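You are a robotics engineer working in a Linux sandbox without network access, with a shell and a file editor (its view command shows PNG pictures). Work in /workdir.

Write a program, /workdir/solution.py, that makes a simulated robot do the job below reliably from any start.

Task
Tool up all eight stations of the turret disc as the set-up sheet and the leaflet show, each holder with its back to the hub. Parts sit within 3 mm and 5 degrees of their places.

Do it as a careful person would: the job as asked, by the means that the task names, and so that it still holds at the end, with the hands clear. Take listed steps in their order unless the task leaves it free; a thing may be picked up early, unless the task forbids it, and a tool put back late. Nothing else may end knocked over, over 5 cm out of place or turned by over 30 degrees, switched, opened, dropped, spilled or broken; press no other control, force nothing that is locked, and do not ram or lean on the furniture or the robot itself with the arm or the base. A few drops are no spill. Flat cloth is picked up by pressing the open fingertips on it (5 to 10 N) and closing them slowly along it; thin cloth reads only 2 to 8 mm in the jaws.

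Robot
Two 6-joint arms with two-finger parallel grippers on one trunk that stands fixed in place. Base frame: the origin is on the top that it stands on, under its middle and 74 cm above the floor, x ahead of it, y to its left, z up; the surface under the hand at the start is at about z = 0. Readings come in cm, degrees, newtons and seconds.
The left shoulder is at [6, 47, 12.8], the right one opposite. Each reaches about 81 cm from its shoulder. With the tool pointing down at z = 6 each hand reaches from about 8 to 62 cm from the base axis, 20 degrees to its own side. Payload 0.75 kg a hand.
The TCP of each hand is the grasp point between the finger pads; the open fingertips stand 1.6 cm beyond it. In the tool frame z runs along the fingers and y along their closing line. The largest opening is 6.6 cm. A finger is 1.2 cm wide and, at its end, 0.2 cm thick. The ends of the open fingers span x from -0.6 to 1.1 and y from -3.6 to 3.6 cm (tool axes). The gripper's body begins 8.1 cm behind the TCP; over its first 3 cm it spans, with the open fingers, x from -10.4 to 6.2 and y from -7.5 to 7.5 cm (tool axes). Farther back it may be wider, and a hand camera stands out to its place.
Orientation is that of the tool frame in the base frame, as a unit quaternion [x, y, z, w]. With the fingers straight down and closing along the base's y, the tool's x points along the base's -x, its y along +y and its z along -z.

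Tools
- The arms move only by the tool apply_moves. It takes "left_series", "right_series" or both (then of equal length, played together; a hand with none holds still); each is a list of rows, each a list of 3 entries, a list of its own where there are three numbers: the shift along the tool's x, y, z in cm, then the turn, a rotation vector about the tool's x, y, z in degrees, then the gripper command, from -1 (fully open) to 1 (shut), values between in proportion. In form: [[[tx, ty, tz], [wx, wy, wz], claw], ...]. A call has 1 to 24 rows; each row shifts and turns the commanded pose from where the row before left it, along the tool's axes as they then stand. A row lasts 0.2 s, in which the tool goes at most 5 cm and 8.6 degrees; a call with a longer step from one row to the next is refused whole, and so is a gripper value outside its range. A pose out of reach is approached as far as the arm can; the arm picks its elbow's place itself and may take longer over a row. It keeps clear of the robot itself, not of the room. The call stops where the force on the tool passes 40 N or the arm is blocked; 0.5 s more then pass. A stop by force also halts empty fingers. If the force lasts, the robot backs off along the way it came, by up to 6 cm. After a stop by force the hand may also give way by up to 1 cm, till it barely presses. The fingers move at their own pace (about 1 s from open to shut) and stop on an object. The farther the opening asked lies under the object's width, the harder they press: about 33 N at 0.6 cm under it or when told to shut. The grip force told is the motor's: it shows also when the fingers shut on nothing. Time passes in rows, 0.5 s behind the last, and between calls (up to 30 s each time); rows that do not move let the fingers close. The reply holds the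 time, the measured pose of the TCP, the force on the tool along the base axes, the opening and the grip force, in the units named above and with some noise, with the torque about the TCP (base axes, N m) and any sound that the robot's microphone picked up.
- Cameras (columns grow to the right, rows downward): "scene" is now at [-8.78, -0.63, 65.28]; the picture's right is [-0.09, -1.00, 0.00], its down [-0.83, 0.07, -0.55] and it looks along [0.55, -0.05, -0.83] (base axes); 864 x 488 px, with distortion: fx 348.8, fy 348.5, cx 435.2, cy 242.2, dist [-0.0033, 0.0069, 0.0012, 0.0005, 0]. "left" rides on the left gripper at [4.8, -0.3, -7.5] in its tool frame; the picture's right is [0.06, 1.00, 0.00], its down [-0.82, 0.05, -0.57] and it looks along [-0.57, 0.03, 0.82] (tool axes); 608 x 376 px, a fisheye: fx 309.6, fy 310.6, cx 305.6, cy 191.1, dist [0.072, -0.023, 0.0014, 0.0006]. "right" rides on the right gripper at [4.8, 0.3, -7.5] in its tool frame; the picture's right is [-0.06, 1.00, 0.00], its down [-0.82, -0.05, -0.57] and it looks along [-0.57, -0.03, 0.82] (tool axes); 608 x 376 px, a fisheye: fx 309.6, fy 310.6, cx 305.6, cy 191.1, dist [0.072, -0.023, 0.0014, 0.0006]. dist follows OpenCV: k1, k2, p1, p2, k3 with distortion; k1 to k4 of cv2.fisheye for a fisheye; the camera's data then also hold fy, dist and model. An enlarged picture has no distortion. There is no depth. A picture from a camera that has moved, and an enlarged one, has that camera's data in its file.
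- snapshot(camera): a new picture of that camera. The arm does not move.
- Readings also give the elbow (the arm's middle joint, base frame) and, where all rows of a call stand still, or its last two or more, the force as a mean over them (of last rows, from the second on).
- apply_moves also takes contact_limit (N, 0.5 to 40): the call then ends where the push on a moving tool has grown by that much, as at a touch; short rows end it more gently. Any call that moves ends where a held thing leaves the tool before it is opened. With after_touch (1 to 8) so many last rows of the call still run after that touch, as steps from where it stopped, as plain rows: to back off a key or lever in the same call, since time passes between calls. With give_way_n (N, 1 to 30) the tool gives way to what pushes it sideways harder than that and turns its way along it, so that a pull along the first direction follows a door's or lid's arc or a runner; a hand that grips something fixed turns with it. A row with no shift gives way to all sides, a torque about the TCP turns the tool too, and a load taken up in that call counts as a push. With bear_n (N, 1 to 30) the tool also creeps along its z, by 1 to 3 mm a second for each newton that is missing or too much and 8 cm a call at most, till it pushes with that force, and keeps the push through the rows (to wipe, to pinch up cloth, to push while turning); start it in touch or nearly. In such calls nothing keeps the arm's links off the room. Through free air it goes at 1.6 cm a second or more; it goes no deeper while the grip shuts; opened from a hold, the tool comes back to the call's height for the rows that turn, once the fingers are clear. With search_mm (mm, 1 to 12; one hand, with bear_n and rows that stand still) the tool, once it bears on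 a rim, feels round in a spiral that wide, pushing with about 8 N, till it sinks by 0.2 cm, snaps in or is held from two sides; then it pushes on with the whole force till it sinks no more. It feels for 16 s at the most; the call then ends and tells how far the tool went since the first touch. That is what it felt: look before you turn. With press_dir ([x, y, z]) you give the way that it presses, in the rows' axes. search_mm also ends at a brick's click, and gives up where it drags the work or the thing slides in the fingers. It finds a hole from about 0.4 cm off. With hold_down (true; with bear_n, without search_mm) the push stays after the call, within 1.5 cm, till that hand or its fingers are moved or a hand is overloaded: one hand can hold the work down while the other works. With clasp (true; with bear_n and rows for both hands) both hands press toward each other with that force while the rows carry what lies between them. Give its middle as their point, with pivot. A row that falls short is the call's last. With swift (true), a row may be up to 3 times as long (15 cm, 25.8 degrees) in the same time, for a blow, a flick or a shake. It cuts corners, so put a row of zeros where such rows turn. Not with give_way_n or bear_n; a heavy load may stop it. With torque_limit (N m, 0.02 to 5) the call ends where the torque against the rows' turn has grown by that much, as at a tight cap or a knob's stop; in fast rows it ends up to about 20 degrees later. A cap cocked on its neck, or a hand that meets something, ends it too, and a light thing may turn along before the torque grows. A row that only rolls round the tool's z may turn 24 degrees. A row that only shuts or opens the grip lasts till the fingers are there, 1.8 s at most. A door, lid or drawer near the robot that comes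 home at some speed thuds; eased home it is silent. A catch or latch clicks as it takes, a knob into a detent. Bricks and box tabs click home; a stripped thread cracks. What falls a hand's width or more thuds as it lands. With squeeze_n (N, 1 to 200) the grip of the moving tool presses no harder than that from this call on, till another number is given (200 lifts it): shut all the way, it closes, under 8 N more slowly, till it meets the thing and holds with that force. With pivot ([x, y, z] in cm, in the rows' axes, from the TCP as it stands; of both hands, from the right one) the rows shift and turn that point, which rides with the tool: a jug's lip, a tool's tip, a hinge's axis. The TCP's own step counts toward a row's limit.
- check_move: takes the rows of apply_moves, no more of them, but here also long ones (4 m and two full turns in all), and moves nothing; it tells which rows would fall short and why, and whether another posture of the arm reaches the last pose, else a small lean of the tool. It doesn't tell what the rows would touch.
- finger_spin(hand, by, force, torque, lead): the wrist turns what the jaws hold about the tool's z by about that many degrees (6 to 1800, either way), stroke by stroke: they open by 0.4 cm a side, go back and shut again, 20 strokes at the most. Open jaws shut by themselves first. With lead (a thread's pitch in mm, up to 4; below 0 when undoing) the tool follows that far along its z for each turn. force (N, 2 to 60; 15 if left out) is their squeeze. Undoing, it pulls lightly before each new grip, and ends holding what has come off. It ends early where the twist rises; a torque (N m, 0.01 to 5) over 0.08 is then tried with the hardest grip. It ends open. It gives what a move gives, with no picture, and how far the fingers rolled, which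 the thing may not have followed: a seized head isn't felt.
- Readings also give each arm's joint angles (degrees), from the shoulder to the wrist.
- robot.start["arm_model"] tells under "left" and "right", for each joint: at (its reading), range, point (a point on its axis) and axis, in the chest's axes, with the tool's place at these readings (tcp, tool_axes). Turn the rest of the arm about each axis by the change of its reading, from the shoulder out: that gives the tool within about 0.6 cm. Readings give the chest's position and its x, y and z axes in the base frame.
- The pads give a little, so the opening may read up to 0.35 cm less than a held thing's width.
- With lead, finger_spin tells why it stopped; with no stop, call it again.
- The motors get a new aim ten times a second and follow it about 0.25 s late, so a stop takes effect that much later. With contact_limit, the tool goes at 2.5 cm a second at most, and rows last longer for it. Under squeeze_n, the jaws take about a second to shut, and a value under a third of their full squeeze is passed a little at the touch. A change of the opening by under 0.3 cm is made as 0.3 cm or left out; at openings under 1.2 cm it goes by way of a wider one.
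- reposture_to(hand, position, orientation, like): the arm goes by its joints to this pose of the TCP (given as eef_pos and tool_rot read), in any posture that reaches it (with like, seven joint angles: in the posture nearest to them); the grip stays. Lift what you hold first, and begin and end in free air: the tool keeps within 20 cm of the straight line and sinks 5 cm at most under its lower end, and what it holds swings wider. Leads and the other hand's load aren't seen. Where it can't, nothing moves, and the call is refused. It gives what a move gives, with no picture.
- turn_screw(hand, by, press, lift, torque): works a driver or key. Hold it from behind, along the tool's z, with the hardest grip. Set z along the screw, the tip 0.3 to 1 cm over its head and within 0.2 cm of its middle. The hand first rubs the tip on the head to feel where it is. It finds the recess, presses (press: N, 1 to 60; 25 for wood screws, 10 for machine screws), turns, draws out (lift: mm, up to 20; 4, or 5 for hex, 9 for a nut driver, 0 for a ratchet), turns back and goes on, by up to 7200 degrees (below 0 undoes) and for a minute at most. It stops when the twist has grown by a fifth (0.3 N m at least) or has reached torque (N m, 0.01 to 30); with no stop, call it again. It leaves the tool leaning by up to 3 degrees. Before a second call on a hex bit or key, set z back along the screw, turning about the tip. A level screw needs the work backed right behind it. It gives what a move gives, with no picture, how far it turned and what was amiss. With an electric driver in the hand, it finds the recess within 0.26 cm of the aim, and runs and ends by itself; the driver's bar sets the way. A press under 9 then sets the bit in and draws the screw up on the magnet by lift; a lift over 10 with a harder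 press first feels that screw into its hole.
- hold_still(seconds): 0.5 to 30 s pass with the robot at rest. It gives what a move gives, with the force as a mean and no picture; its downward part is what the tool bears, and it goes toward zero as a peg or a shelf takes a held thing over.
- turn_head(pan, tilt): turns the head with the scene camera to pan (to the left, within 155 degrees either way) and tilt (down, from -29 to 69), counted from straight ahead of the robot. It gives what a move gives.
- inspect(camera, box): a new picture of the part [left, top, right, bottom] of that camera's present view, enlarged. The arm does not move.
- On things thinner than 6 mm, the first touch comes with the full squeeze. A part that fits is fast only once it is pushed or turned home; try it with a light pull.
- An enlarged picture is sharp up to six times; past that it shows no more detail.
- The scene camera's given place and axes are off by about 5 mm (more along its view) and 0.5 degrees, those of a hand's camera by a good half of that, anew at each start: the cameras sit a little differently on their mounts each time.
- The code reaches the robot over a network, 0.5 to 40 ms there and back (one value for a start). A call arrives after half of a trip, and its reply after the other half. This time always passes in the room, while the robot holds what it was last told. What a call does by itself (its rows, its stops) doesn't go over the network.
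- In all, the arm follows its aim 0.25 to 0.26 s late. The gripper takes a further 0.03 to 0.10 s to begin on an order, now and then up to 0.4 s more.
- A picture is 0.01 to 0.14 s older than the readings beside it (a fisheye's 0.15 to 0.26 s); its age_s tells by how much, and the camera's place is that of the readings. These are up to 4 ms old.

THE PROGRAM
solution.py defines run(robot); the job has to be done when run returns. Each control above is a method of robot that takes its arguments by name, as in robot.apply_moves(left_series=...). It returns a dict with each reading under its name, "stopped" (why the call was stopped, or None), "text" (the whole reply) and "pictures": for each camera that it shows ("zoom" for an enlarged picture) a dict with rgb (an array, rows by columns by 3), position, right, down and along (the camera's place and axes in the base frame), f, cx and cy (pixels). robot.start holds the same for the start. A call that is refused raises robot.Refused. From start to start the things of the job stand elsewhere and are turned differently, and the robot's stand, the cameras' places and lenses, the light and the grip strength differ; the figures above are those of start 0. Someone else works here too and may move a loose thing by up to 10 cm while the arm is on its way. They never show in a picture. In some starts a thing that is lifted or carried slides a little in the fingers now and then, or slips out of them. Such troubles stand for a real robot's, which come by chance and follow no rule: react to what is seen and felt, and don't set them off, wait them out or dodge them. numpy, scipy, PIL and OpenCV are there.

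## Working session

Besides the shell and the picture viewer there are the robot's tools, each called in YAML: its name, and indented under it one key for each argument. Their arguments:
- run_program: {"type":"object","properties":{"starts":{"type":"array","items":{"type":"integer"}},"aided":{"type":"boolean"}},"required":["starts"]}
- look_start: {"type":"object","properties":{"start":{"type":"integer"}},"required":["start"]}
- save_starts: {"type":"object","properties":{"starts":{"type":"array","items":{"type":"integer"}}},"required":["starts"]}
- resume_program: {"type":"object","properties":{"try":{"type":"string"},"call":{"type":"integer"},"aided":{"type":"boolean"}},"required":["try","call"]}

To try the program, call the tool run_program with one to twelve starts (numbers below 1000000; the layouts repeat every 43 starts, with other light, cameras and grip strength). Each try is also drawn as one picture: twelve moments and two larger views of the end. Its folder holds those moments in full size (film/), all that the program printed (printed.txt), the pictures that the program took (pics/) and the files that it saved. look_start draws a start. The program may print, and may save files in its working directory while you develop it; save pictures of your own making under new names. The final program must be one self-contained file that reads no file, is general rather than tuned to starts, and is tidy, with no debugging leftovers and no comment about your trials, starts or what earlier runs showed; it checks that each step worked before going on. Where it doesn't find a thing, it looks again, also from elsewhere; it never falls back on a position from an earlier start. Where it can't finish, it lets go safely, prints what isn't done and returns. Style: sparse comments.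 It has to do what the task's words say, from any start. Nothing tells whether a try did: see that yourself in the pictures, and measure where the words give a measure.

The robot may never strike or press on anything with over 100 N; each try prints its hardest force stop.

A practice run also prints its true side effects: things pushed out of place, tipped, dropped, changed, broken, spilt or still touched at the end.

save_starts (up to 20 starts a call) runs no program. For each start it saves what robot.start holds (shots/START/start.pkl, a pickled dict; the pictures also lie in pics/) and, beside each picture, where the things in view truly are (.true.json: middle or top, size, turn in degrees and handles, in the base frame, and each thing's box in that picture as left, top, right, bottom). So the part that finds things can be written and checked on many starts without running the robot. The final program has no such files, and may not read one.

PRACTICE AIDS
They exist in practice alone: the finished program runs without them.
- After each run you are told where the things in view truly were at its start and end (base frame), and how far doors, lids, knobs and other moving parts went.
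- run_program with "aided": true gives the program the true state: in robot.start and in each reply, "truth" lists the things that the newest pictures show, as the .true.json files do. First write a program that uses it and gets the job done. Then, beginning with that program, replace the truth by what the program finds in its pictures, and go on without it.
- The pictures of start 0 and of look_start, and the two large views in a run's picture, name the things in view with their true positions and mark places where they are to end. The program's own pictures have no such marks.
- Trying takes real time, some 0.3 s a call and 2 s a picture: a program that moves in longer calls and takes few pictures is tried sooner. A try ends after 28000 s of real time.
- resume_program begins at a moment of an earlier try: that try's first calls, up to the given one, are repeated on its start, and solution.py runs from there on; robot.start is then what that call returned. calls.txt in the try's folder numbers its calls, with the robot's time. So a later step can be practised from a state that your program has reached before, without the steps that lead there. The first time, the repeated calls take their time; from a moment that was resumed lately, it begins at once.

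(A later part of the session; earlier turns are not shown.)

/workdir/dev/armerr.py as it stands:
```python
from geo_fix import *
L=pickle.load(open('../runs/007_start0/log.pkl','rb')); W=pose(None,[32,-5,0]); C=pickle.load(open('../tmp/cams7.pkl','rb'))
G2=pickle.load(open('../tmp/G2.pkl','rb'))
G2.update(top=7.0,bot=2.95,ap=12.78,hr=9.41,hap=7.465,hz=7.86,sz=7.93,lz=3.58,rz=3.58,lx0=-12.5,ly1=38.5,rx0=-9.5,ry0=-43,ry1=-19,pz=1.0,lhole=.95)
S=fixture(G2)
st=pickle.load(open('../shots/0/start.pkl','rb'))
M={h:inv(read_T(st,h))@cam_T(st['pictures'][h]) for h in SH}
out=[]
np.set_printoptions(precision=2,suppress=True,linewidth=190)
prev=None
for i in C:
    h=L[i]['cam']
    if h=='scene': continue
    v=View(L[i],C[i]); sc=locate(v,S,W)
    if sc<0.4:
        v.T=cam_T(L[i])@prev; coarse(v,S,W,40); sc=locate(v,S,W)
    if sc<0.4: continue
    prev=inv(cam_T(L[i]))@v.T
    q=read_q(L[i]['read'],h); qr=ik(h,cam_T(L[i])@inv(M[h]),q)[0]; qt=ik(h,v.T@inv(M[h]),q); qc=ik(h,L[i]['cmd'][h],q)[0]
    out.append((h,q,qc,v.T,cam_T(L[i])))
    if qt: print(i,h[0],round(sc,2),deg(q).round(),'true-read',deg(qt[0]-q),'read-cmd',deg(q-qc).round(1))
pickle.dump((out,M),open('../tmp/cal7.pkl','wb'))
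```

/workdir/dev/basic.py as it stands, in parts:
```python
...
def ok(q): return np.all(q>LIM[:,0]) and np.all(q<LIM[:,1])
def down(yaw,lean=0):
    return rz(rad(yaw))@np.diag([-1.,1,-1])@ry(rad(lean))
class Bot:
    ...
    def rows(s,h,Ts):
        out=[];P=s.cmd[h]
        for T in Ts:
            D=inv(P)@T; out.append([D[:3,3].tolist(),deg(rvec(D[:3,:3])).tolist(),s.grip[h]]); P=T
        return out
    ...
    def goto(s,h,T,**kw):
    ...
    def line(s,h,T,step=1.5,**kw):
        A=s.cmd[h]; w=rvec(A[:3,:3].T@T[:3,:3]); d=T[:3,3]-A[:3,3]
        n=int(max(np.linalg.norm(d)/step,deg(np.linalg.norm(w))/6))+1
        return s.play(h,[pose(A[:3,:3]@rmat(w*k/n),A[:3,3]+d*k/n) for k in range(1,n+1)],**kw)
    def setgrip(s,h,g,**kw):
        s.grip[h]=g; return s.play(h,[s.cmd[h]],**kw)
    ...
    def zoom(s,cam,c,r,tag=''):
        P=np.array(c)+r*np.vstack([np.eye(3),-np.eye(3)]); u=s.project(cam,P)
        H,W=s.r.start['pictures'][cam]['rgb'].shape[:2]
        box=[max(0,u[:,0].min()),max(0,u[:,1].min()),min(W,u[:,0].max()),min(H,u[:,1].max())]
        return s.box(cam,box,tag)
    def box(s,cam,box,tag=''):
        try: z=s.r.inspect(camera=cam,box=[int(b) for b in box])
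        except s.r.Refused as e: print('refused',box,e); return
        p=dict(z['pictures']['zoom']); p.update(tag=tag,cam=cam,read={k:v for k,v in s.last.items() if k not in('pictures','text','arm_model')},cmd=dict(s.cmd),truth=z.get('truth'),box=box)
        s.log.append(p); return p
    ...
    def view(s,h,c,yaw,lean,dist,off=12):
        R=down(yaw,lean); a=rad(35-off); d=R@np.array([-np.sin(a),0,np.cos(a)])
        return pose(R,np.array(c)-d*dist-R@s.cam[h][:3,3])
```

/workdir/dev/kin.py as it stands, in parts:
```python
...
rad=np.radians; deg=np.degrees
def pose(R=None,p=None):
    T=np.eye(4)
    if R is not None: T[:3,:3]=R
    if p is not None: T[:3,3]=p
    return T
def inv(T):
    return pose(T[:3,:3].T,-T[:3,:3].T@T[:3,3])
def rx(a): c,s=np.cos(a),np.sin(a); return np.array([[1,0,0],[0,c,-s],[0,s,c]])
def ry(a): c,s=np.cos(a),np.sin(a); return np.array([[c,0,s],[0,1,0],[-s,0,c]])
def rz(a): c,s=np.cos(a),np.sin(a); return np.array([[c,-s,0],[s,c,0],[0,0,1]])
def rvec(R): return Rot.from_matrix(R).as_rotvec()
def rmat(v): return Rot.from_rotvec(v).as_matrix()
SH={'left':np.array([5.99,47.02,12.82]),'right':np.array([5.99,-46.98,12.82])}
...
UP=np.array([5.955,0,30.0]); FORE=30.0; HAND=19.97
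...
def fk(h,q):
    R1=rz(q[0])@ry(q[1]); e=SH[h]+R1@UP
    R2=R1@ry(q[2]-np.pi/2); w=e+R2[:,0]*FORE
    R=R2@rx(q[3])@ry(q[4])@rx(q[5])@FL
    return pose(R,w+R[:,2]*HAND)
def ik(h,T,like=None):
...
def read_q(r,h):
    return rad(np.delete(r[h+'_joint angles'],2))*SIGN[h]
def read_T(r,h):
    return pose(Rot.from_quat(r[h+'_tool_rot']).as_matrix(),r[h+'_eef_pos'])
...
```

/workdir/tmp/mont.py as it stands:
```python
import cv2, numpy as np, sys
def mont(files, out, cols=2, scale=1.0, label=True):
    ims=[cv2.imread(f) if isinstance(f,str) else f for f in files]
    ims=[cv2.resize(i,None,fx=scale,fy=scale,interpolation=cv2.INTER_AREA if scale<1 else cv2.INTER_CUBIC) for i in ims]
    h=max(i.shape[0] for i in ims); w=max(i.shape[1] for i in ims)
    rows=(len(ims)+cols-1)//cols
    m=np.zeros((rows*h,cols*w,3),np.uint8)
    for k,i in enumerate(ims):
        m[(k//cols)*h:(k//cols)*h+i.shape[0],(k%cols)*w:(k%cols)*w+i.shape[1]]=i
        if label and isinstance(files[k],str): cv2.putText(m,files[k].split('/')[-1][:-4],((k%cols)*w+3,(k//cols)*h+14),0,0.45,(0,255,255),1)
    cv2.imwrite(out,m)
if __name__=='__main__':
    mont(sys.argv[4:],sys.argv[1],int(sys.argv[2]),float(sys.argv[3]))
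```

```bash
cd /workdir/dev; python3 - <<'E'
import pickle
L=pickle.load(open('../runs/007_start0/log.pkl','rb'))
base=set(L[16]['read'])
for i in range(16,74):
    ex={k:v for k,v in L[i]['read'].items() if k not in base}
    if ex: print(i,ex)
print(L[22]['read'])
E
cat ../runs/007_start0/calls.txt | sed -n 17,40p
sed -i 's/qr=ik(h,cam_T(L\[i\])@inv(M\[h\]),q)\[0\]; //; s/    if qt: print/    if 0: print/' armerr.py; python3 armerr.py
cat > calfit.py <<'E'
from kin import *
import pickle
from scipy.optimize import least_squares
np.set_printoptions(precision=2,suppress=True,linewidth=190)
out,M=pickle.load(open('../tmp/cal7.pkl','rb'))
def grav(h,q):
    R1=rz(q[0])@ry(q[1]); e=SH[h]+R1@UP; R2=R1@ry(q[2]-np.pi/2); w=e+R2[:,0]*FORE; R3=R2@rx(q[3]); T=fk(h,q)
    ms=[(0.8,(SH[h]+e)/2+0.2*(e-SH[h]),1),(0.8,(e+w)/2,2),(0.9,w+T[:3,2]*9,4)]
    ax=[None,(SH[h],R1[:,1]),(e,R1[:,1]),(w,R2[:,0]),(w,R3[:,1])]
    t=np.zeros(6)
    for j in range(1,5):
        for m,c,l in ms:
            if l>=j: t[j]+=np.cross(c-ax[j][0],[0,0,-9.8*m/100])@ax[j][1]
    return t
def model(h,x,q,qr):
    return pose(None,x[6:9])@fk(h,qr+rad(x[:6])+rad(x[15:21])*grav(h,qr))@twist(x[9:12],rad(x[12:15]))@M[h]
def twist(p,w): return pose(rmat(w),p)
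for h in SH:
    D=[o for o in out if o[0]==h]
    for name,sig in (('off',[5]*6+[2]*3+[.3]*3+[.3]*3+[1e-3]*6),('off+grav',[5]*6+[2]*3+[.3]*3+[.3]*3+[1]*6),('free mount',[5]*6+[2]*3+[2]*3+[5]*3+[1]*6)):
        sig=np.array(sig)
        def res(x):
            r=[]
            for _,q,qc,T,Tr in D:
                E=inv(T)@model(h,x,q,q); r.append(np.r_[E[:3,3]/0.15,deg(rvec(E[:3,:3]))/0.3])
            return np.r_[np.ravel(r),x/sig]
        s=least_squares(res,np.zeros(21),loss='soft_l1'); r=s.fun[:-21].reshape(-1,6)*([.15]*3+[.3]*3)
        print(h,name,'off',s.x[:6],'base',s.x[6:9],'mount',s.x[9:15],'grav',s.x[15:],'rms',r.std(0))
    print(r)
E
python3 calfit.py
```

```text
22 {'left hand out of reach, approached as far as the arm can': "row 15 (row 15: the arm would meet the robot's body; short by 0.6 cm and 3.0 degrees)"}
32 {'left hand out of reach, approached as far as the arm can': "row 14 (row 14: the arm would meet the robot's body; short by 0.6 cm and 2.0 degrees)"}
40 {'left hand out of reach, approached as far as the arm can': "row 3 (row 3: the arm would meet the robot's body; short by 0.8 cm and 2.0 degrees)"}
42 {'left_mean force': [-4.02, -1.0, -4.61], 'right_mean force': [-0.08, 0.32, -0.05]}
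43 {'left_mean force': [-4.08, -0.23, -3.87], 'right_mean force': [0.16, 0.2, 0.07]}
44 {'left_mean force': [-3.74, -0.05, -3.96], 'right_mean force': [-0.08, 0.19, -0.2]}
45 {"right joints allow a turn about the tool's z of": [300.0, -40.0]}
46 {'right hand out of reach, approached as far as the arm can': "row 3 (row 3: the arm would meet the robot's body; short by 0.7 cm and 1.0 degrees)", "right joints allow a turn about the tool's z of": [290.0, -50.0]}
47 {"right joints allow a turn about the tool's z of": [280.0, -60.0]}
48 {"right joints allow a turn about the tool's z of": [280.0, -70.0]}
49 {'right hand out of reach, approached as far as the arm can': "row 2 (row 2: the arm would meet the robot's body; short by 0.6 cm and 2.0 degrees)", "right joints allow a turn about the tool's z of": [280.0, -70.0]}
50 {"right joints allow a turn about the tool's z of": [250.0, -100.0]}
51 {'right hand out of reach, approached as far as the arm can': 'row 3 (row 3: joint 5 at its end (1 is at the shoulder); short by 0.9 cm and 2.0 degrees)', "right joints allow a turn about the tool's z of": [240.0, -100.0]}
52 {"right joints allow a turn about the tool's z of": [230.0, -110.0]}
53 {"right joints allow a turn about the tool's z of": [210.0, -130.0]}
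54 {"right joints allow a turn about the tool's z of": [180.0, -170.0]}
55 {"right joints allow a turn about the tool's z of": [160.0, -180.0]}
56 {"right joints allow a turn about the tool's z of": [140.0, -200.0]}
57 {"right joints allow a turn about the tool's z of": [130.0, -210.0]}
58 {"right joints allow a turn about the tool's z of": [110.0, -230.0]}
59 {"right joints allow a turn about the tool's z of": [100.0, -240.0]}
60 {"right joints allow a turn about the tool's z of": [80.0, -260.0]}
61 {"right joints allow a turn about the tool's z of": [70.0, -270.0]}
62 {"right joints allow a turn about the tool's z of": [50.0, -290.0]}
63 {"right joints allow a turn about the tool's z of": [50.0, -300.0]}
64 {'right hand out of reach, approached as far as the arm can': 'row 6 (row 6: the arm is stretched; short by 1.5 cm and 7.0 degrees)', "right joints allow a turn about the tool's z of": [20.0, -330.0]}
65 {"right joints allow a turn about the tool's z of": [70.0, -270.0]}
66 {"right joints allow a turn about the tool's z of": [90.0, -250.0]}
67 {"right joints allow a turn about the tool's z of": [110.0, -230.0]}
68 {"right joints allow a turn about the tool's z of": [170.0, -170.0]}
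69 {"right joints allow a turn about the tool's z of": [210.0, -130.0]}
70 {"right joints allow a turn about the tool's z of": [320.0, -20.0]}
71 {'left_mean force': [1.66, 0.21, 0.73], 'right_mean force': [-3.26, 0.05, -3.29], "right joints allow a turn about the tool's z of": [170.0, -170.0]}
72 {'left_mean force': [1.53, -0.02, 0.69], 'right_mean force': [-3.35, 0.19, -2.72], "right joints allow a turn about the tool's z of": [170.0, -170.0]}
73 {'left_mean force': [1.29, -0.18, 0.67], 'right_mean force': [-3.35, 0.39, -2.8], "right joints allow a turn about the tool's z of": [170.0, -170.0]}
{'stopped': None, 'time_s': 14.9, 'left_eef_pos': [21.47, -4.38, 22.37], 'left_tool_rot': [-0.016, 0.996, -0.021, 0.088], 'left_wrist_force': [-2.5, 11.2, -5.5], 'left_moment': [-0.15, 0.05, -0.02], 'left_finger_gap': 6.61, 'left_grasp_force': 0.2, 'left_joint angles': [76.7, 39.4, 0.0, 31.6, -9.7, 104.3, 75.7], 'left_elbow': [11.4, 24.0, 32.18], 'left hand out of reach, approached as far as the arm can': "row 15 (row 15: the arm would meet the robot's body; short by 0.6 cm and 3.0 degrees)", 'right_eef_pos': [25.37, -37.22, 29.39], 'right_tool_rot': [0.001, 1.0, -0.003, -0.005], 'right_wrist_force': [-0.1, 0.6, 0.4], 'right_moment': [-0.05, -0.01, -0.02], 'right_finger_gap': 6.61, 'right_grasp_force': 0.1, 'right_joint angles': [26.8, -25.0, 0.0, 101.8, 0.0, 103.9, 26.8], 'right_elbow': [-0.49, -50.31, 42.5], "left joints allow a turn about the tool's z of": [250.0, -100.0], 'chest position': [-0.01, 0.02, 12.82], 'chest axes': [[1.0, 0.0, 0.0], [0.0, 1.0, 0.0], [0.0, 0.0, 1.0]], 'head pan, tilt': [-5.0, 56.5], 'truth': [{'name': 'black turning holder', 'centre': [7.6, 22.1, 1.8], 'size': [7.6, 3.6, 6.0], 'yaw': -159.0, 'tilt': 90, 'foot_top_z': [0.0, 3.6]}, {'name': 'black turning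 holder', 'centre': [30.0, 18.0, 3.6], 'size': [7.6, 3.6, 6.0], 'yaw': -90.0, 'tilt': 0, 'foot_top_z': [0.6, 6.6]}, {'name': 'black turning holder', 'centre': [45.4, 26.8, 1.3], 'size': [7.6, 3.6, 6.0], 'yaw': -84.0, 'tilt': 42, 'foot_top_z': [-3.4, 6.1]}, {'name': 'silver boring holder', 'centre': [8.1, 33.1, 3.3], 'size': [4.4, 3.6, 6.6], 'yaw': -87.0, 'tilt': 0, 'foot_top_z': [0.0, 6.6]}, {'name': 'silver boring holder', 'centre': [30.0, 29.1, 3.9], 'size': [4.4, 3.6, 6.6], 'yaw': -90.0, 'tilt': 0, 'foot_top_z': [0.6, 7.2]}, {'name': 'silver boring holder', 'centre': [37.0, 29.1, 3.9], 'size': [4.4, 3.6, 6.6], 'yaw': -90.0, 'tilt': 0, 'foot_top_z': [0.6, 7.2]}, {'name': 'red station stopper', 'centre': [28.9, -56.4, 2.4], 'size': [3.0, 3.0, 4.8], 'yaw': 138.0, 'tilt': 180, 'foot_top_z': [0.0, 4.8]}, {'name': 'red station stopper', 'centre': [39.8, -35.0, 2.4], 'size': [3.0, 3.0, 4.8], 'yaw': 64.0, 'tilt': 0, 'foot_top_z': [0.0, 4.8]}, {'name': 'brass sleeve', 'centre': [4.5, -19.8, 1.9], 'size': [2.7, 2.7, 3.8], 'yaw': -5.0, 'tilt': 0, 'foot_top_z': [0.0, 3.8]}, {'name': 'brass sleeve', 'centre': [14.0, -26.9, 1.9], 'size': [2.7, 2.7, 3.8], 'yaw': 56.0, 'tilt': 0, 'foot_top_z': [0.0, 3.8]}, {'name': 'gold spot drill', 'centre': [25.5, -39.0, 4.3], 'size': [1.2, 1.2, 7.8], 'yaw': -90.0, 'tilt': 0, 'foot_top_z': [0.4, 8.2]}, {'name': 'long reamer', 'centre': [32.5, -39.0, 6.2], 'size': [1.2, 1.2, 11.5], 'yaw': -90.0, 'tilt': 0, 'foot_top_z': [0.4, 11.9]}, {'name': 'thick black drill', 'centre': [32.5, -45.0, 5.7], 'size': [2.0, 2.0, 10.5], 'yaw': -90.0, 'tilt': 0, 'foot_top_z': [0.4, 10.9]}, {'name': 'set-up sheet', 'centre': [57.6, -27.5, 13.3], 'size': [42.0, 19.3, 26.5], 'yaw': -96.0, 'tilt': 0, 'foot_top_z': [0.0, 26.5]}]}
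17 4.8 s apply_moves
18 4.8 s inspect
19 6.1 s apply_moves
20 6.1 s inspect
21 7.3 s apply_moves
22 7.3 s inspect
23 8.6 s apply_moves
24 8.7 s inspect
25 10.0 s apply_moves
26 10.0 s inspect
27 11.4 s apply_moves
28 11.4 s inspect
29 14.9 s apply_moves
30 15.0 s inspect
31 16.3 s apply_moves
32 16.3 s inspect
33 18.1 s apply_moves
34 18.1 s inspect
35 19.2 s apply_moves
36 19.2 s inspect
37 21.0 s apply_moves
38 21.0 s inspect
39 22.6 s apply_moves
40 22.6 s inspect
left off off [ 1.32  0.16 -0.52 -4.14 -1.94  8.64] base [-0.86  0.39 -0.16] mount [ 0.03  0.02  0.2  -0.03 -0.11  0.02] grav [ 0. -0.  0. -0. -0.  0.] rms [0.05 0.08 0.08 0.21 0.18 0.14]
left off+grav off [ 1.32  0.25 -0.81 -4.09 -1.93  8.65] base [-0.87  0.37 -0.19] mount [ 0.03  0.03  0.17 -0.04 -0.12  0.02] grav [-0.   -0.01  0.07 -0.31 -0.13  0.  ] rms [0.05 0.09 0.07 0.21 0.16 0.14]
left free mount off [ 1.33  0.26 -0.79 -4.09 -1.94  4.34] base [-0.88  0.38 -0.16] mount [ 0.02  0.03  0.2  -0.03 -0.13  4.34] grav [-0.   -0.01  0.07 -0.29 -0.13  0.  ] rms [0.05 0.09 0.07 0.21 0.16 0.15]
[[-0.05 -0.03  0.05  0.14  0.23 -0.2 ]
 [-0.06 -0.03  0.06 -0.11  0.13  0.19]
 [-0.01 -0.06  0.1   0.1   0.32  0.07]
 [ 0.    0.04  0.1   0.16  0.1   0.15]
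 [ 0.04 -0.02  0.07  0.04 -0.01  0.15]
 [ 0.05 -0.01  0.09  0.17  0.08  0.05]
 [ 0.    0.12  0.01 -0.29 -0.03  0.14]
 [ 0.01  0.11 -0.05  0.06 -0.13 -0.11]
 [ 0.05 -0.01 -0.01 -0.14 -0.02  0.  ]
 [-0.   -0.09 -0.01 -0.19 -0.06 -0.08]
 [ 0.03  0.04 -0.04  0.01 -0.02  0.07]
 [ 0.02 -0.03 -0.02 -0.1   0.01 -0.18]
 [-0.06  0.07 -0.07 -0.02 -0.2   0.09]
 [-0.01  0.03  0.01  0.17 -0.12  0.12]
 [-0.07 -0.11 -0.01 -0.06 -0.05 -0.07]
 [-0.03  0.08 -0.04  0.07 -0.15  0.16]
 [ 0.08  0.11 -0.06  0.44 -0.09  0.16]
 [-0.05 -0.07  0.02  0.02  0.17 -0.1 ]
 [-0.06 -0.06  0.01 -0.06  0.26 -0.08]
 [ 0.04 -0.   -0.05  0.15 -0.02  0.02]
 [-0.06  0.01 -0.02  0.23  0.04 -0.15]
 [-0.04  0.03 -0.05 -0.12  0.09  0.01]
 [ 0.09  0.06  0.05 -0.29 -0.09 -0.39]
 [ 0.12 -0.31 -0.23 -0.64 -0.43 -0.18]]
right off off [-0.49 -0.14  0.05  1.61  1.04  6.44] base [ 0.47 -0.18 -0.13] mount [ 0.07  0.25 -0.61 -0.24 -0.23  0.01] grav [-0. -0. -0. -0. -0.  0.] rms [0.05 0.06 0.09 0.13 0.18 0.09]
right off+grav off [-0.54  0.08  1.37  1.61  1.02  6.37] base [ 0.43 -0.18 -0.14] mount [ 0.07  0.25 -0.63 -0.26 -0.25  0.01] grav [ 0.   -0.03 -0.36 -0.11 -0.02  0.  ] rms [0.05 0.06 0.07 0.13 0.16 0.1 ]
right free mount off [-0.54  0.06  1.4   1.61  1.05  3.2 ] base [ 0.44 -0.16 -0.2 ] mount [ 0.06  0.26 -0.68 -0.26 -0.28  3.2 ] grav [-0.   -0.03 -0.37 -0.16 -0.05  0.  ] rms [0.05 0.06 0.07 0.14 0.15 0.1 ]
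[[ 0.01  0.06  0.01 -0.04 -0.14 -0.06]
 [-0.03  0.01  0.05  0.09  0.04  0.14]
 [ 0.01  0.03  0.06  0.01 -0.01 -0.04]
 [-0.03 -0.02  0.04 -0.07  0.02  0.15]
 [ 0.04 -0.08  0.21  0.03  0.28  0.02]
 [ 0.02  0.04 -0.05 -0.1  -0.06 -0.12]
 [ 0.11  0.15 -0.18  0.33 -0.57 -0.02]
 [ 0.06 -0.01  0.04 -0.21 -0.03 -0.02]
 [ 0.03 -0.08  0.03  0.01 -0.21 -0.01]
 [ 0.   -0.04 -0.01  0.03 -0.1  -0.03]
 [-0.03  0.04 -0.04 -0.11  0.    0.01]
 [-0.07  0.07 -0.    0.09  0.17 -0.04]
 [ 0.02 -0.01  0.07  0.21 -0.12 -0.14]
 [-0.11  0.03 -0.09  0.04  0.1   0.22]
 [-0.06  0.08  0.    0.25  0.08 -0.15]
 [ 0.05  0.06 -0.03  0.2   0.1   0.25]
 [ 0.01 -0.01 -0.04 -0.06  0.09  0.05]
 [ 0.03 -0.07 -0.01 -0.09  0.04 -0.1 ]
 [-0.   -0.04  0.05 -0.06  0.04  0.09]
 [-0.04 -0.11  0.   -0.22  0.09 -0.  ]
 [-0.   -0.06 -0.08 -0.12  0.03 -0.04]
 [ 0.02 -0.02  0.01 -0.11 -0.06 -0.05]
 [ 0.02 -0.01 -0.01 -0.04 -0.04 -0.03]
 [-0.05 -0.01 -0.01  0.06  0.01  0.  ]]
```

```bash
cd /workdir/dev; cat >> basic.py <<'E'
def twist6(p,w): return pose(rmat(w),p)
CAL={'left':np.array([1.32,0.16,-0.52,-4.14,-1.94,8.64,-0.86,0.39,-0.16,0.03,0.02,0.2,-0.03,-0.11,0.02]),'right':np.array([-0.49,-0.14,0.05,1.61,1.04,6.44,0.47,-0.18,-0.13,0.07,0.25,-0.61,-0.24,-0.23,0.01])}
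class Bot2(Bot):
    def play(s,h,Ts,**kw):
        for i in range(0,len(Ts),24):
            s.last=s.r.apply_moves(**{h+'_series':s.rows(h,Ts[i:i+24])},**kw); s.cmd[h]=Ts[i:i+24][-1]
            ex={k:v for k,v in s.last.items() if 'out of reach' in k}
            if s.last['stopped'] or ex:
                print('STOP',s.last['stopped'],ex); s.cmd[h]=read_T(s.last,h); break
        s.trace.append((h,s.cmd[h],{k:v for k,v in s.last.items() if k not in('pictures','text','truth')},kw))
        return s.last
    trace=[]
    def true(s,h):
        x=CAL[h]; return pose(None,x[6:9])@fk(h,read_q(s.last,h)+rad(x[:6]))
    def raw(s,h,T):
        x=CAL[h]; c=[q for q in ik(h,pose(None,-x[6:9])@T,read_q(s.last,h)) if ok(q-rad(x[:6]))]
        return fk(h,c[0]-rad(x[:6])) if c else None
    def go(s,h,T):
        R=s.raw(h,T)
        if R is None: print('no ik',T[:3,3]); return
        return s.goto(h,R)
    def servo(s,h,T,n=5,say=True):
        qd=ik(h,s.raw(h,T),read_q(s.last,h))[0]
        for k in range(n):
            e=qd-read_q(s.last,h); E=T@inv(s.true(h))
            d=T[:3,3]-s.true(h)[:3,3]
            if say: print(' servo',d.round(2),deg(e).round(1))
            if np.linalg.norm(d)<0.08 and deg(np.abs(e)).max()<0.5: break
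            s.play(h,[fk(h,s.q(h)+np.clip(e,-.02,.02))])
    def project(s,cam,P):
        if cam=='scene': return Bot.project(s,cam,P)
        return Bot.project(s,cam,np.atleast_2d(P)@(read_T(s.last,cam)@inv(s.true(cam)))[:3,:3].T+(read_T(s.last,cam)@inv(s.true(cam)))[:3,3])
    def save(s): pickle.dump(s.log,open('log.pkl','wb')); pickle.dump(s.trace,open('trace.pkl','wb'))
E
cd ..; cat > solution.py <<'E'
import sys; sys.path.insert(0,'/workdir/dev')
from basic import *
np.set_printoptions(precision=2,suppress=True,linewidth=190)
def views(b,h,c,n,seed):
    rng=np.random.default_rng(seed); out=[]
    for k in range(5000):
        V=b.view(h,c,rng.uniform(-180,180),rng.uniform(-25,45),rng.uniform(19,23),10)
        if b.raw(h,V) is None: continue
        qs=[q for q in ik(h,V) if ok(q) and 0.5<q[4]<1.8 and abs(q[5])<2.6 and abs(q[3])<1.2 and q[2]<2.6 and abs(q[0])<1.65]
        B=V[:3,3]-V[:3,2]*12
        if qs and V[2,3]>c[2]+8 and B[0]<42 and np.hypot(*B[:2])>22 and np.hypot(*(B-SH[h])[:2])>22 and all(np.linalg.norm(rvec(V[:3,:3].T@o[1][:3,:3]))>0.8 for o in out): out.append((qs[0][5],V))
        if len(out)==n: break
    out.sort(key=lambda x:x[0])
    return [v for _,v in out]
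def up(b,h,z=24):
    T=b.cmd[h].copy(); T[2,3]=max(z,T[2,3])
    if ik(h,T): b.line(h,T,3)
def run(robot):
    b=Bot2(robot); T=robot.start['truth']
    h='left'
    for yaw,lean in [(0,0),(-90,0),(-90,-60),(0,-50),(-170,40)]:
        b.go(h,pose(down(yaw,lean),[26,18,24])); b.zoom('scene',(b.true(h)@[0,0,-8,1])[:3],14,'gripper')
    for i,h in [(0,'left'),(1,'left'),(2,'left'),(4,'left'),(6,'right'),(7,'right'),(9,'right'),(10,'right'),(11,'right'),(12,'right')]:
        c=np.array(T[i]['centre'])
        for V in views(b,h,c,3,i):
            up(b,h,20); b.go(h,V); b.zoom(h,c,5.5 if i<6 or i>9 else 4,T[i]['name'])
    up(b,'right'); b.go('right',pose(down(0),[30,-45,28]))
    h='left'; up(b,h)
    G=pose(down(-90),[30,19.6,5.9]); A=pose(None,[0,0,5])@G
    b.go(h,A); b.servo(h,A); b.box(h,[150,0,450,300],'pre')
    b.line(h,b.raw(h,G),0.7); b.servo(h,G); b.box(h,[150,0,450,300],'at')
    r=b.setgrip(h,1); print(r['text']); b.box(h,[150,0,450,300],'held')
    b.line(h,b.raw(h,pose(None,[0,0,8])@G),0.7); print(b.last['text']); z=b.box(h,[150,0,450,300],'lifted'); print(z['truth'], b.true(h))
    b.zoom('scene',b.true(h)[:3,3],7,'lifted')
    P=pose(rz(rad(-90)),[30,20,3.6]); H=inv(P)@G
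    S=pose(rz(rad(45)),[32+9.41*.7071,-5+9.41*.7071,7.0])
    A=pose(None,[0,0,5])@S@H; b.go(h,A); b.servo(h,A); b.box(h,[150,0,450,300],'hover');b.box(h,[100,0,508,376],'hover')
    A=pose(None,[0,0,3.4])@S@H; b.line(h,b.raw(h,A),0.5); b.servo(h,A); b.box(h,[150,0,450,300],'hover'); z=b.zoom('scene',b.true(h)[:3,3],7,'hover'); print(z['truth'])
    for k in range(8):
        A=pose(None,[0,0,3.4-0.5*(k+1)])@S@H
        q=ik(h,b.raw(h,A),read_q(b.last,h))[0]-ik(h,b.raw(h,pose(None,[0,0,.5])@A),read_q(b.last,h))[0]
        r=b.line(h,fk(h,b.q(h)+q),0.25); print(k,(inv(S)@b.true(h)@inv(H))[:3,3],r['left_wrist_force'],r['stopped'])
    z=b.zoom('scene',b.true(h)[:3,3],7,'in'); print(z['truth'])
    b.setgrip(h,-1); b.line(h,pose(None,[0,0,6])@b.cmd[h]); z=b.box(h,[150,0,450,300],'done'); print(z['truth'])
    b.save()
E
```

```text
(no output)
```

run_program:
  starts: [0]
  aided: true

```text
start 0: the program crashed; ended at 192 s after 129 calls; force stops 0; side effects: tu turn1 is still touched; picture: runs/008_start0/film.png
truly, at the start (base frame, cm): black turning holder middle [7.6, 22.1, 1.8], turned -159.0 degrees; black turning holder middle [30.0, 18.0, 3.6], turned -90.0 degrees; black turning holder middle [45.4, 26.8, 1.3], turned -84.0 degrees; silver boring holder middle [8.1, 33.1, 3.3], turned -87.0 degrees; silver boring holder middle [30.0, 29.1, 3.9], turned -90.0 degrees; silver boring holder middle [37.0, 29.1, 3.9], turned -90.0 degrees; red station stopper middle [28.9, -56.4, 2.4], turned 138.0 degrees; red station stopper middle [39.8, -35.0, 2.4], turned 64.0 degrees; brass sleeve middle [4.5, -19.8, 1.9], turned -5.0 degrees; brass sleeve middle [14.0, -26.9, 1.9], turned 56.0 degrees; gold spot drill middle [25.5, -39.0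, 4.3], turned -90.0 degrees; long reamer middle [32.5, -39.0, 6.2], turned -90.0 degrees; thick black drill middle [32.5, -45.0, 5.7], turned -90.0 degrees; leaflet middle [61.4, 25.2, 13.3], turned -93.0 degrees; set-up sheet middle [57.6, -27.5, 13.3], turned -96.0 degrees
truly, at the end (base frame, cm): black turning holder middle [7.6, 22.1, 1.8], turned -159.0 degrees; black turning holder middle [29.8, 17.6, 10.6], turned -90.0 degrees; black turning holder middle [45.4, 26.8, 1.3], turned -84.0 degrees; silver boring holder middle [8.1, 33.1, 3.3], turned -87.0 degrees; silver boring holder middle [30.0, 29.1, 3.9], turned -90.0 degrees; silver boring holder middle [37.0, 29.1, 3.9], turned -90.0 degrees; red station stopper middle [28.9, -56.4, 2.4], turned 138.0 degrees; red station stopper middle [39.8, -35.0, 2.4], turned 64.0 degrees; brass sleeve middle [4.5, -19.8, 1.9], turned -5.0 degrees; brass sleeve middle [14.0, -26.9, 1.9], turned 56.0 degrees; gold spot drill middle [25.5, -39.0, 4.3], turned -90.0 degrees; long reamer middle [32.5, -39.0, 6.2], turned -90.0 degrees; thick black drill middle [32.5, -45.0, 5.7], turned -90.0 degrees; leaflet middle [61.4, 25.2, 13.3], turned -93.0 degrees; set-up sheet middle [57.6, -27.5, 13.3], turned -96.0 degrees
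 'silver boring holder', 'centre': [8.1, 33.1, 3.3], 'size': [4.4, 3.6, 6.6], 'yaw': -87.0, 'tilt': 0, 'foot_top_z': [0.0, 6.6]}, {'name': 'silver boring holder', 'centre': [30.0, 29.1, 3.9], 'size': [4.4, 3.6, 6.6], 'yaw': -90.0, 'tilt': 0, 'foot_top_z': [0.6, 7.2]}, {'name': 'silver boring holder', 'centre': [37.0, 29.1, 3.9], 'size': [4.4, 3.6, 6.6], 'yaw': -90.0, 'tilt': 0, 'foot_top_z': [0.6, 7.2]}, {'name': 'red station stopper', 'centre': [28.9, -56.4, 2.4], 'size': [3.0, 3.0, 4.8], 'yaw': 138.0, 'tilt': 180, 'foot_top_z': [0.0, 4.8]}, {'name': 'red station stopper', 'centre': [39.8, -35.0, 2.4], 'size': [3.0, 3.0, 4.8], 'yaw': 64.0, 'tilt': 0, 'foot_top_z': [0.0, 4.8]}, {'name': 'brass sleeve', 'centre': [4.5, -19.8, 1.9], 'size': [2.7, 2.7, 3.8], 'yaw': -5.0, 'tilt': 0, 'foot_top_z': [0.0, 3.8]}, {'name': 'brass sleeve', 'centre': [14.0, -26.9, 1.9], 'size': [2.7, 2.7, 3.8], 'yaw': 56.0, 'tilt': 0, 'foot_top_z': [0.0, 3.8]}, {'name': 'gold spot drill', 'centre': [25.5, -39.0, 4.3], 'size': [1.2, 1.2, 7.8], 'yaw': -90.0, 'tilt': 0, 'foot_top_z': [0.4, 8.2]}, {'name': 'long reamer', 'centre': [32.5, -39.0, 6.2], 'size': [1.2, 1.2, 11.5], 'yaw': -90.0, 'tilt': 0, 'foot_top_z': [0.4, 11.9]}, {'name': 'thick black drill', 'centre': [32.5, -45.0, 5.7], 'size': [2.0, 2.0, 10.5], 'yaw': -90.0, 'tilt': 0, 'foot_top_z': [0.4, 10.9]}, {'name': 'leaflet', 'centre': [61.4, 25.2, 13.3], 'size': [42.0, 19.3, 26.5], 'yaw': -93.0, 'tilt': 0, 'foot_top_z': [0.0, 26.5]}, {'name': 'set-up sheet', 'centre': [57.6, -27.5, 13.3], 'size': [42.0, 19.3, 26.5], 'yaw': -96.0, 'tilt': 0, 'foot_top_z': [0.0, 26.5]}] [[ 0.01  1.   -0.02 29.91]
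 [ 1.   -0.    0.02 19.45]
 [ 0.02 -0.02 -1.   12.85]
 [ 0.    0.    0.    1.  ]]
no ik [38.94  1.94 14.3 ]
Traceback (most recent call last):
  File "solution.py", line 37, in run
    A=pose(None,[0,0,5])@S@H; b.go(h,A); b.servo(h,A); b.box(h,[150,0,450,300],'hover');b.box(h,[100,0,508,376],'hover')
                                         ~~~~~~~^^^^^
  File "/workdir/dev/basic.py", line 83, in servo
    qd=ik(h,s.raw(h,T),read_q(s.last,h))[0]
       ~~^^^^^^^^^^^^^^^^^^^^^^^^^^^^^^^
  File "/workdir/dev/kin.py", line 26, in ik
    w=T[:3,3]-T[:3,2]*HAND-SH[h]
      ~^^^^^^
TypeError: 'NoneType' object is not subscriptable
```

```bash
cd /workdir; cut -c1-170 runs/008_start0/printed.txt | grep -v "^right\|^chest\|^head" | head -50; ls runs/008_start0/pics/*zoom.png | wc -l; F=($(ls runs/008_start0/pics/*zoom.png)); python3 tmp/mont.py tmp/a.png 2 0.9 ${F[@]:0:5} ${F[@]:39:1};  python3 tmp/mont.py tmp/b.png 4 0.72 ${F[@]:5:12} ${F[@]:35:4}
```

```text
STOP None {'left hand out of reach, approached as far as the arm can': "row 13 (row 13: the arm would meet the robot's body; short by 0.6 cm and 2.0 degrees)"}
STOP None {'left hand out of reach, approached as far as the arm can': "row 12 (row 12: the arm would meet the robot's body; short by 0.1 cm and 5.0 degrees)"}
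STOP None {'left hand out of reach, approached as far as the arm can': "row 8 (row 8: the arm would meet the robot's body; short by 0.3 cm and 3.0 degrees)"}
STOP None {'left hand out of reach, approached as far as the arm can': "row 1 (row 1: the arm would meet the robot's body; short by 0.2 cm and 4.0 degrees)"}
STOP None {'left hand out of reach, approached as far as the arm can': "row 1 (row 1: the arm would meet the robot's body; short by 0.4 cm and 0.0 degrees)"}
STOP None {'right hand out of reach, approached as far as the arm can': "row 12 (row 12: the arm would meet the robot's body; short by 0.5 cm and 7.0 degrees)"}
 servo [ 0.16  0.51 -0.68] [ 0.3  0.3  0.9  0.8 -0.7 -0.4]
 servo [ 0.11  0.23 -0.01] [ 0.3 -0.2  0.2  0.1 -0.1  0.2]
 servo [ 0.01 -0.01  0.18] [-0.  -0.2 -0.2  0.   0.2 -0. ]
 servo [-0.04 -0.05  0.18] [-0.1 -0.2 -0.2  0.   0.2 -0. ]
 servo [-0.01 -0.12  0.18] [-0.1 -0.2 -0.2 -0.1  0.  -0. ]
 servo [-0.11  0.66 -0.72] [ 0.4  0.1  1.4  0.3 -0.8 -0. ]
 servo [ 0.23  0.31 -0.06] [ 0.4  0.   0.1  0.4  0.1 -0.2]
 servo [-0.01 -0.04  0.09] [-0.1 -0.1 -0.1  0.1  0.2 -0.2]
 servo [ 0.01 -0.1   0.14] [-0.1 -0.1 -0.2  0.   0.2 -0.1]
 servo [ 0.01 -0.1   0.14] [-0.1 -0.1 -0.2  0.   0.2 -0.1]
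time_s: 189.4
left_eef_pos: [30.61, 20.38, 5.86]
left_tool_rot: [0.672, 0.739, 0.036, -0.018]
left_wrist_force: [-2.8, 5.2, 0.5]
left_mean force: [-2.16, 2.96, -0.18]
left_moment: [-0.22, -0.13, -0.04]
left_finger_gap: 3.56
left_grasp_force: 32.6
left_joint angles: [49.4, 10.6, 0.0, 110.3, -4.4, 61.7, -33.1]
left_elbow: [13.39, 38.4, 41.21]
left joints allow a turn about the tool's z of: [140.0, -200.0]
time_s: 192.3
left_eef_pos: [30.55, 20.08, 12.88]
left_tool_rot: [0.669, 0.742, 0.038, -0.029]
left_wrist_force: [1.3, -1.5, -8.6]
left_moment: [-0.09, -0.23, -0.04]
left_finger_gap: 3.56
left_grasp_force: 33.0
left_joint angles: [49.7, 6.3, 0.0, 101.5, -4.0, 76.1, -33.3]
left_elbow: [12.0, 40.01, 42.0]
left joints allow a turn about the tool's z of: [140.0, -200.0]
[{'name': 'black turning holder', 'centre': [7.6, 22.1, 1.8], 'size': [7.6, 3.6, 6.0], 'yaw': -159.0, 'tilt': 90, 'foot_top_z': [0.0, 3.6]}, {'name': 'black turning holde
 [ 1.   -0.    0.02 19.45]
 [ 0.02 -0.02 -1.   12.85]
 [ 0.    0.    0.    1.  ]]
no ik [38.94  1.94 14.3 ]
Traceback (most recent call last):
  File "solution.py", line 37, in run
    A=pose(None,[0,0,5])@S@H; b.go(h,A); b.servo(h,A); b.box(h,[150,0,450,300],'hover');b.box(h,[100,0,508,376],'hover')
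                                         ~~~~~~~^^^^^
40
```

View /workdir/tmp/a.png

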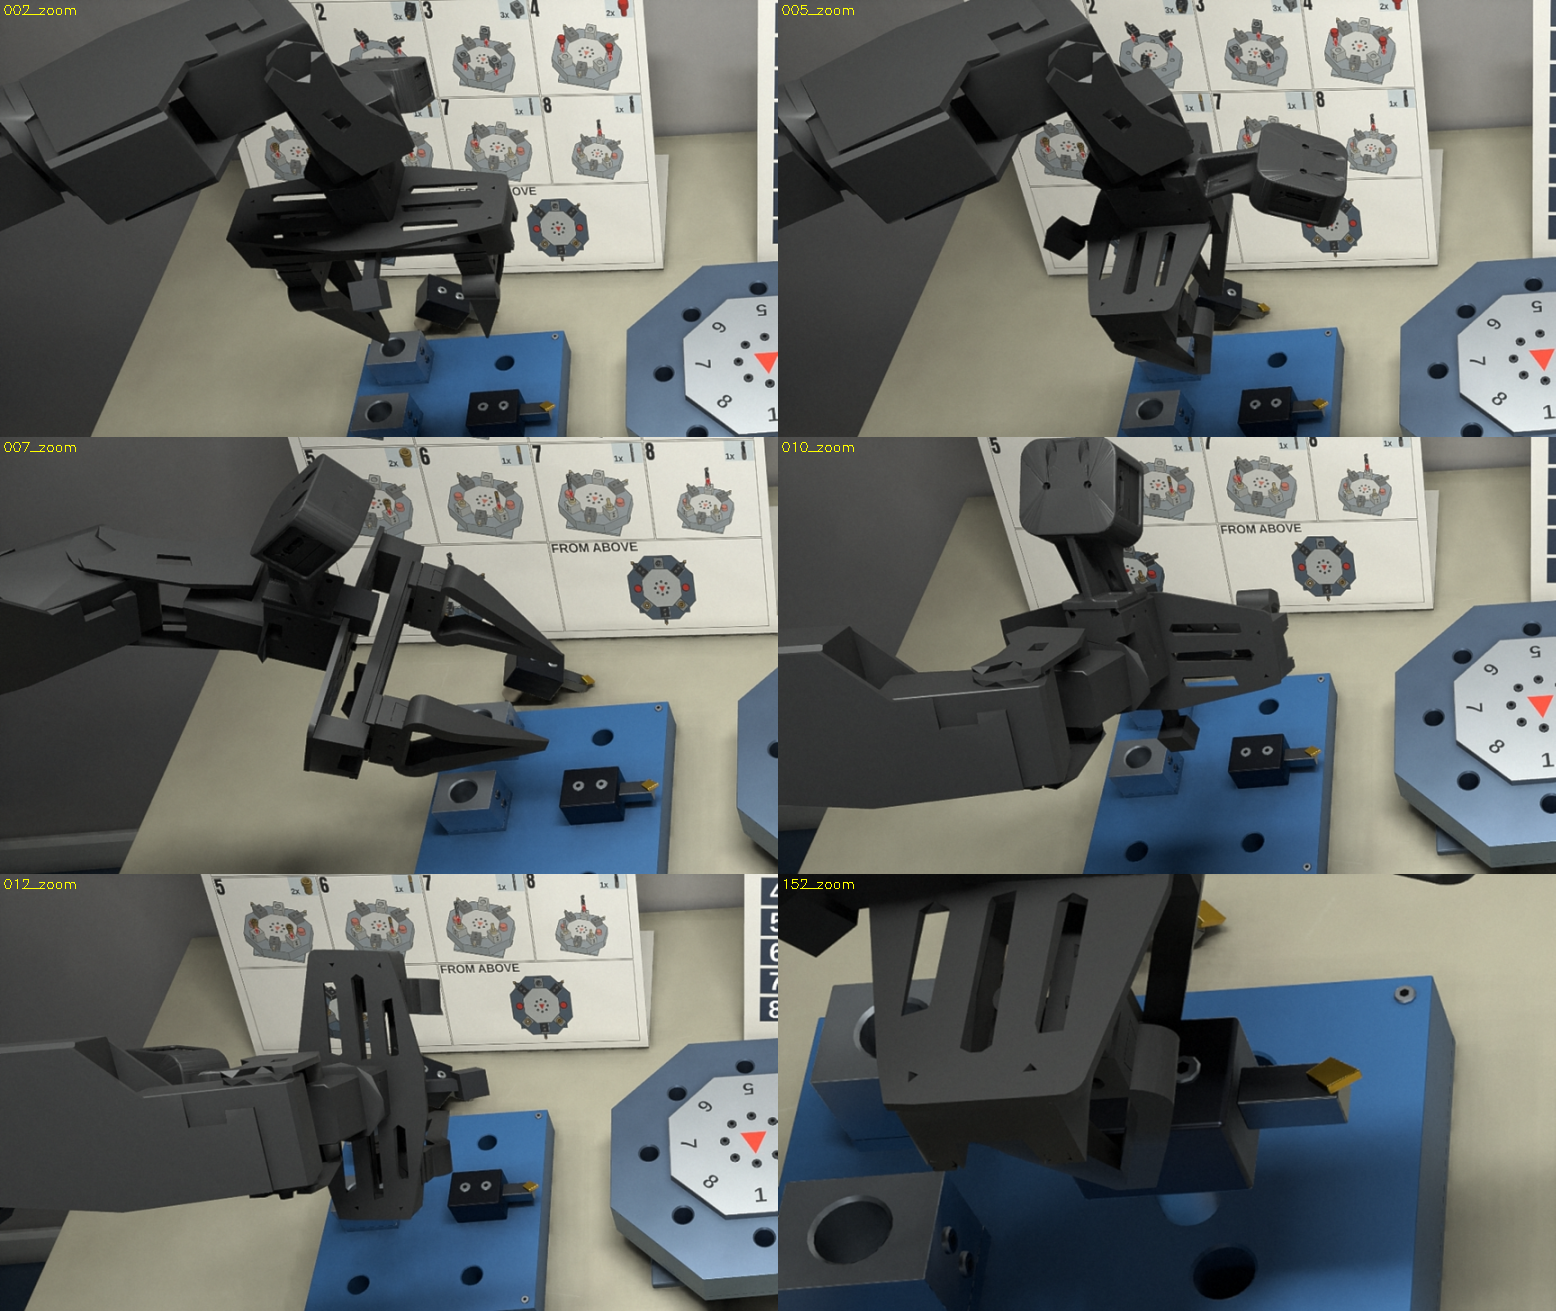

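View /workdir/tmp/b.png

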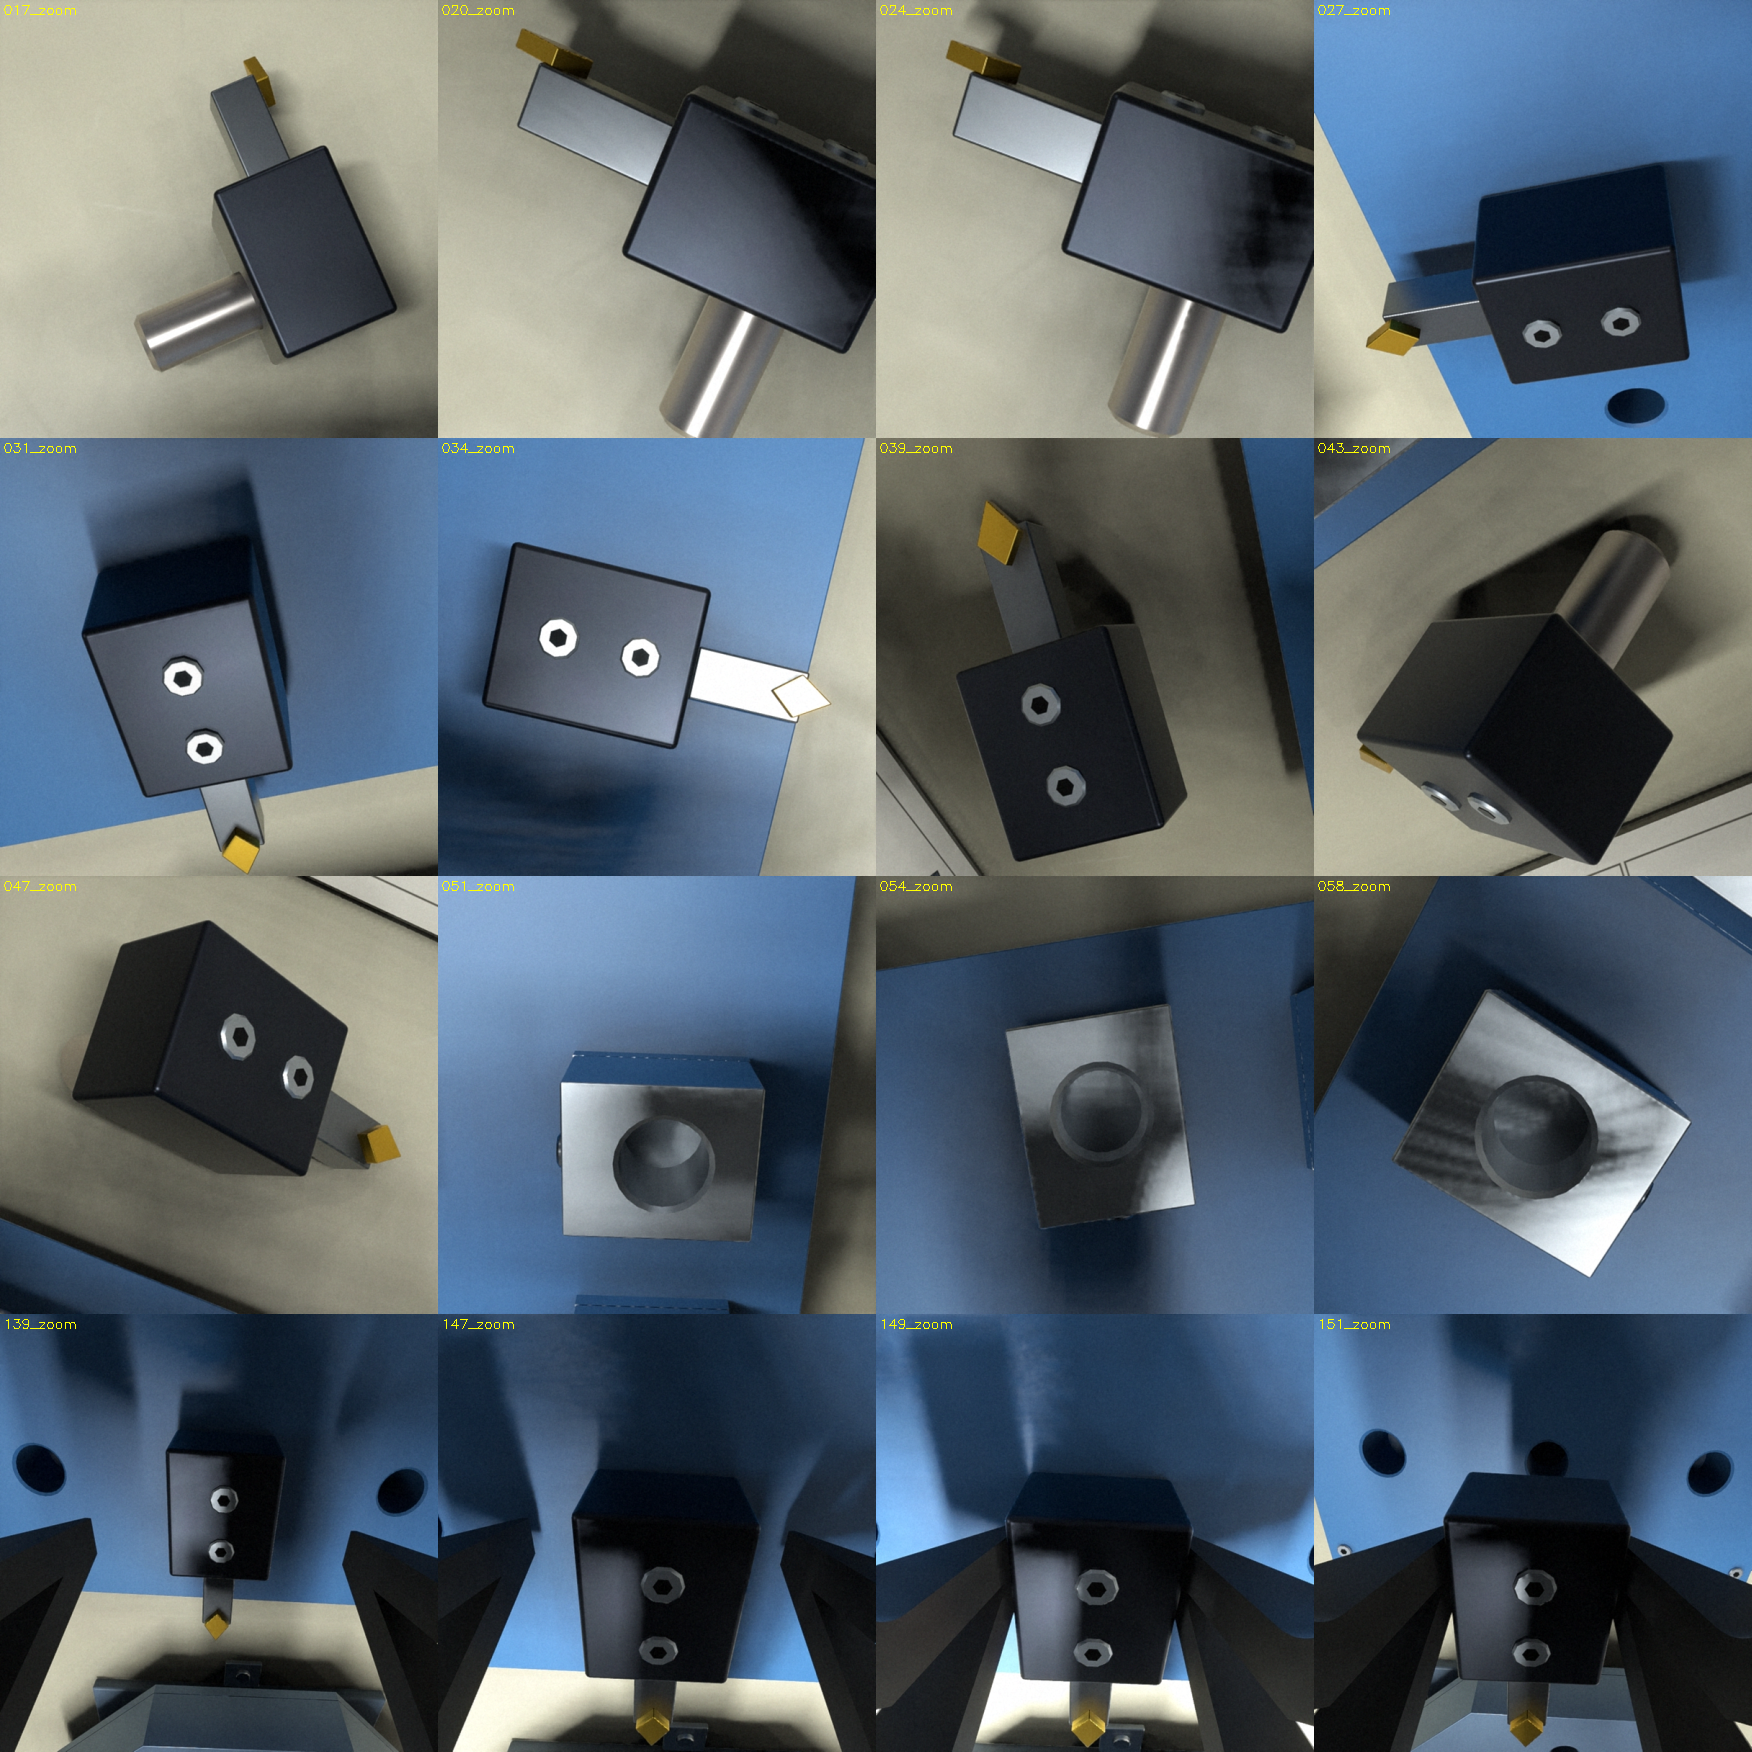

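```bash
cd /workdir; F=($(ls runs/008_start0/pics/*zoom.png)); python3 tmp/mont.py tmp/b.png 6 0.45 ${F[@]:17:18}
```

```text
(no output)
```

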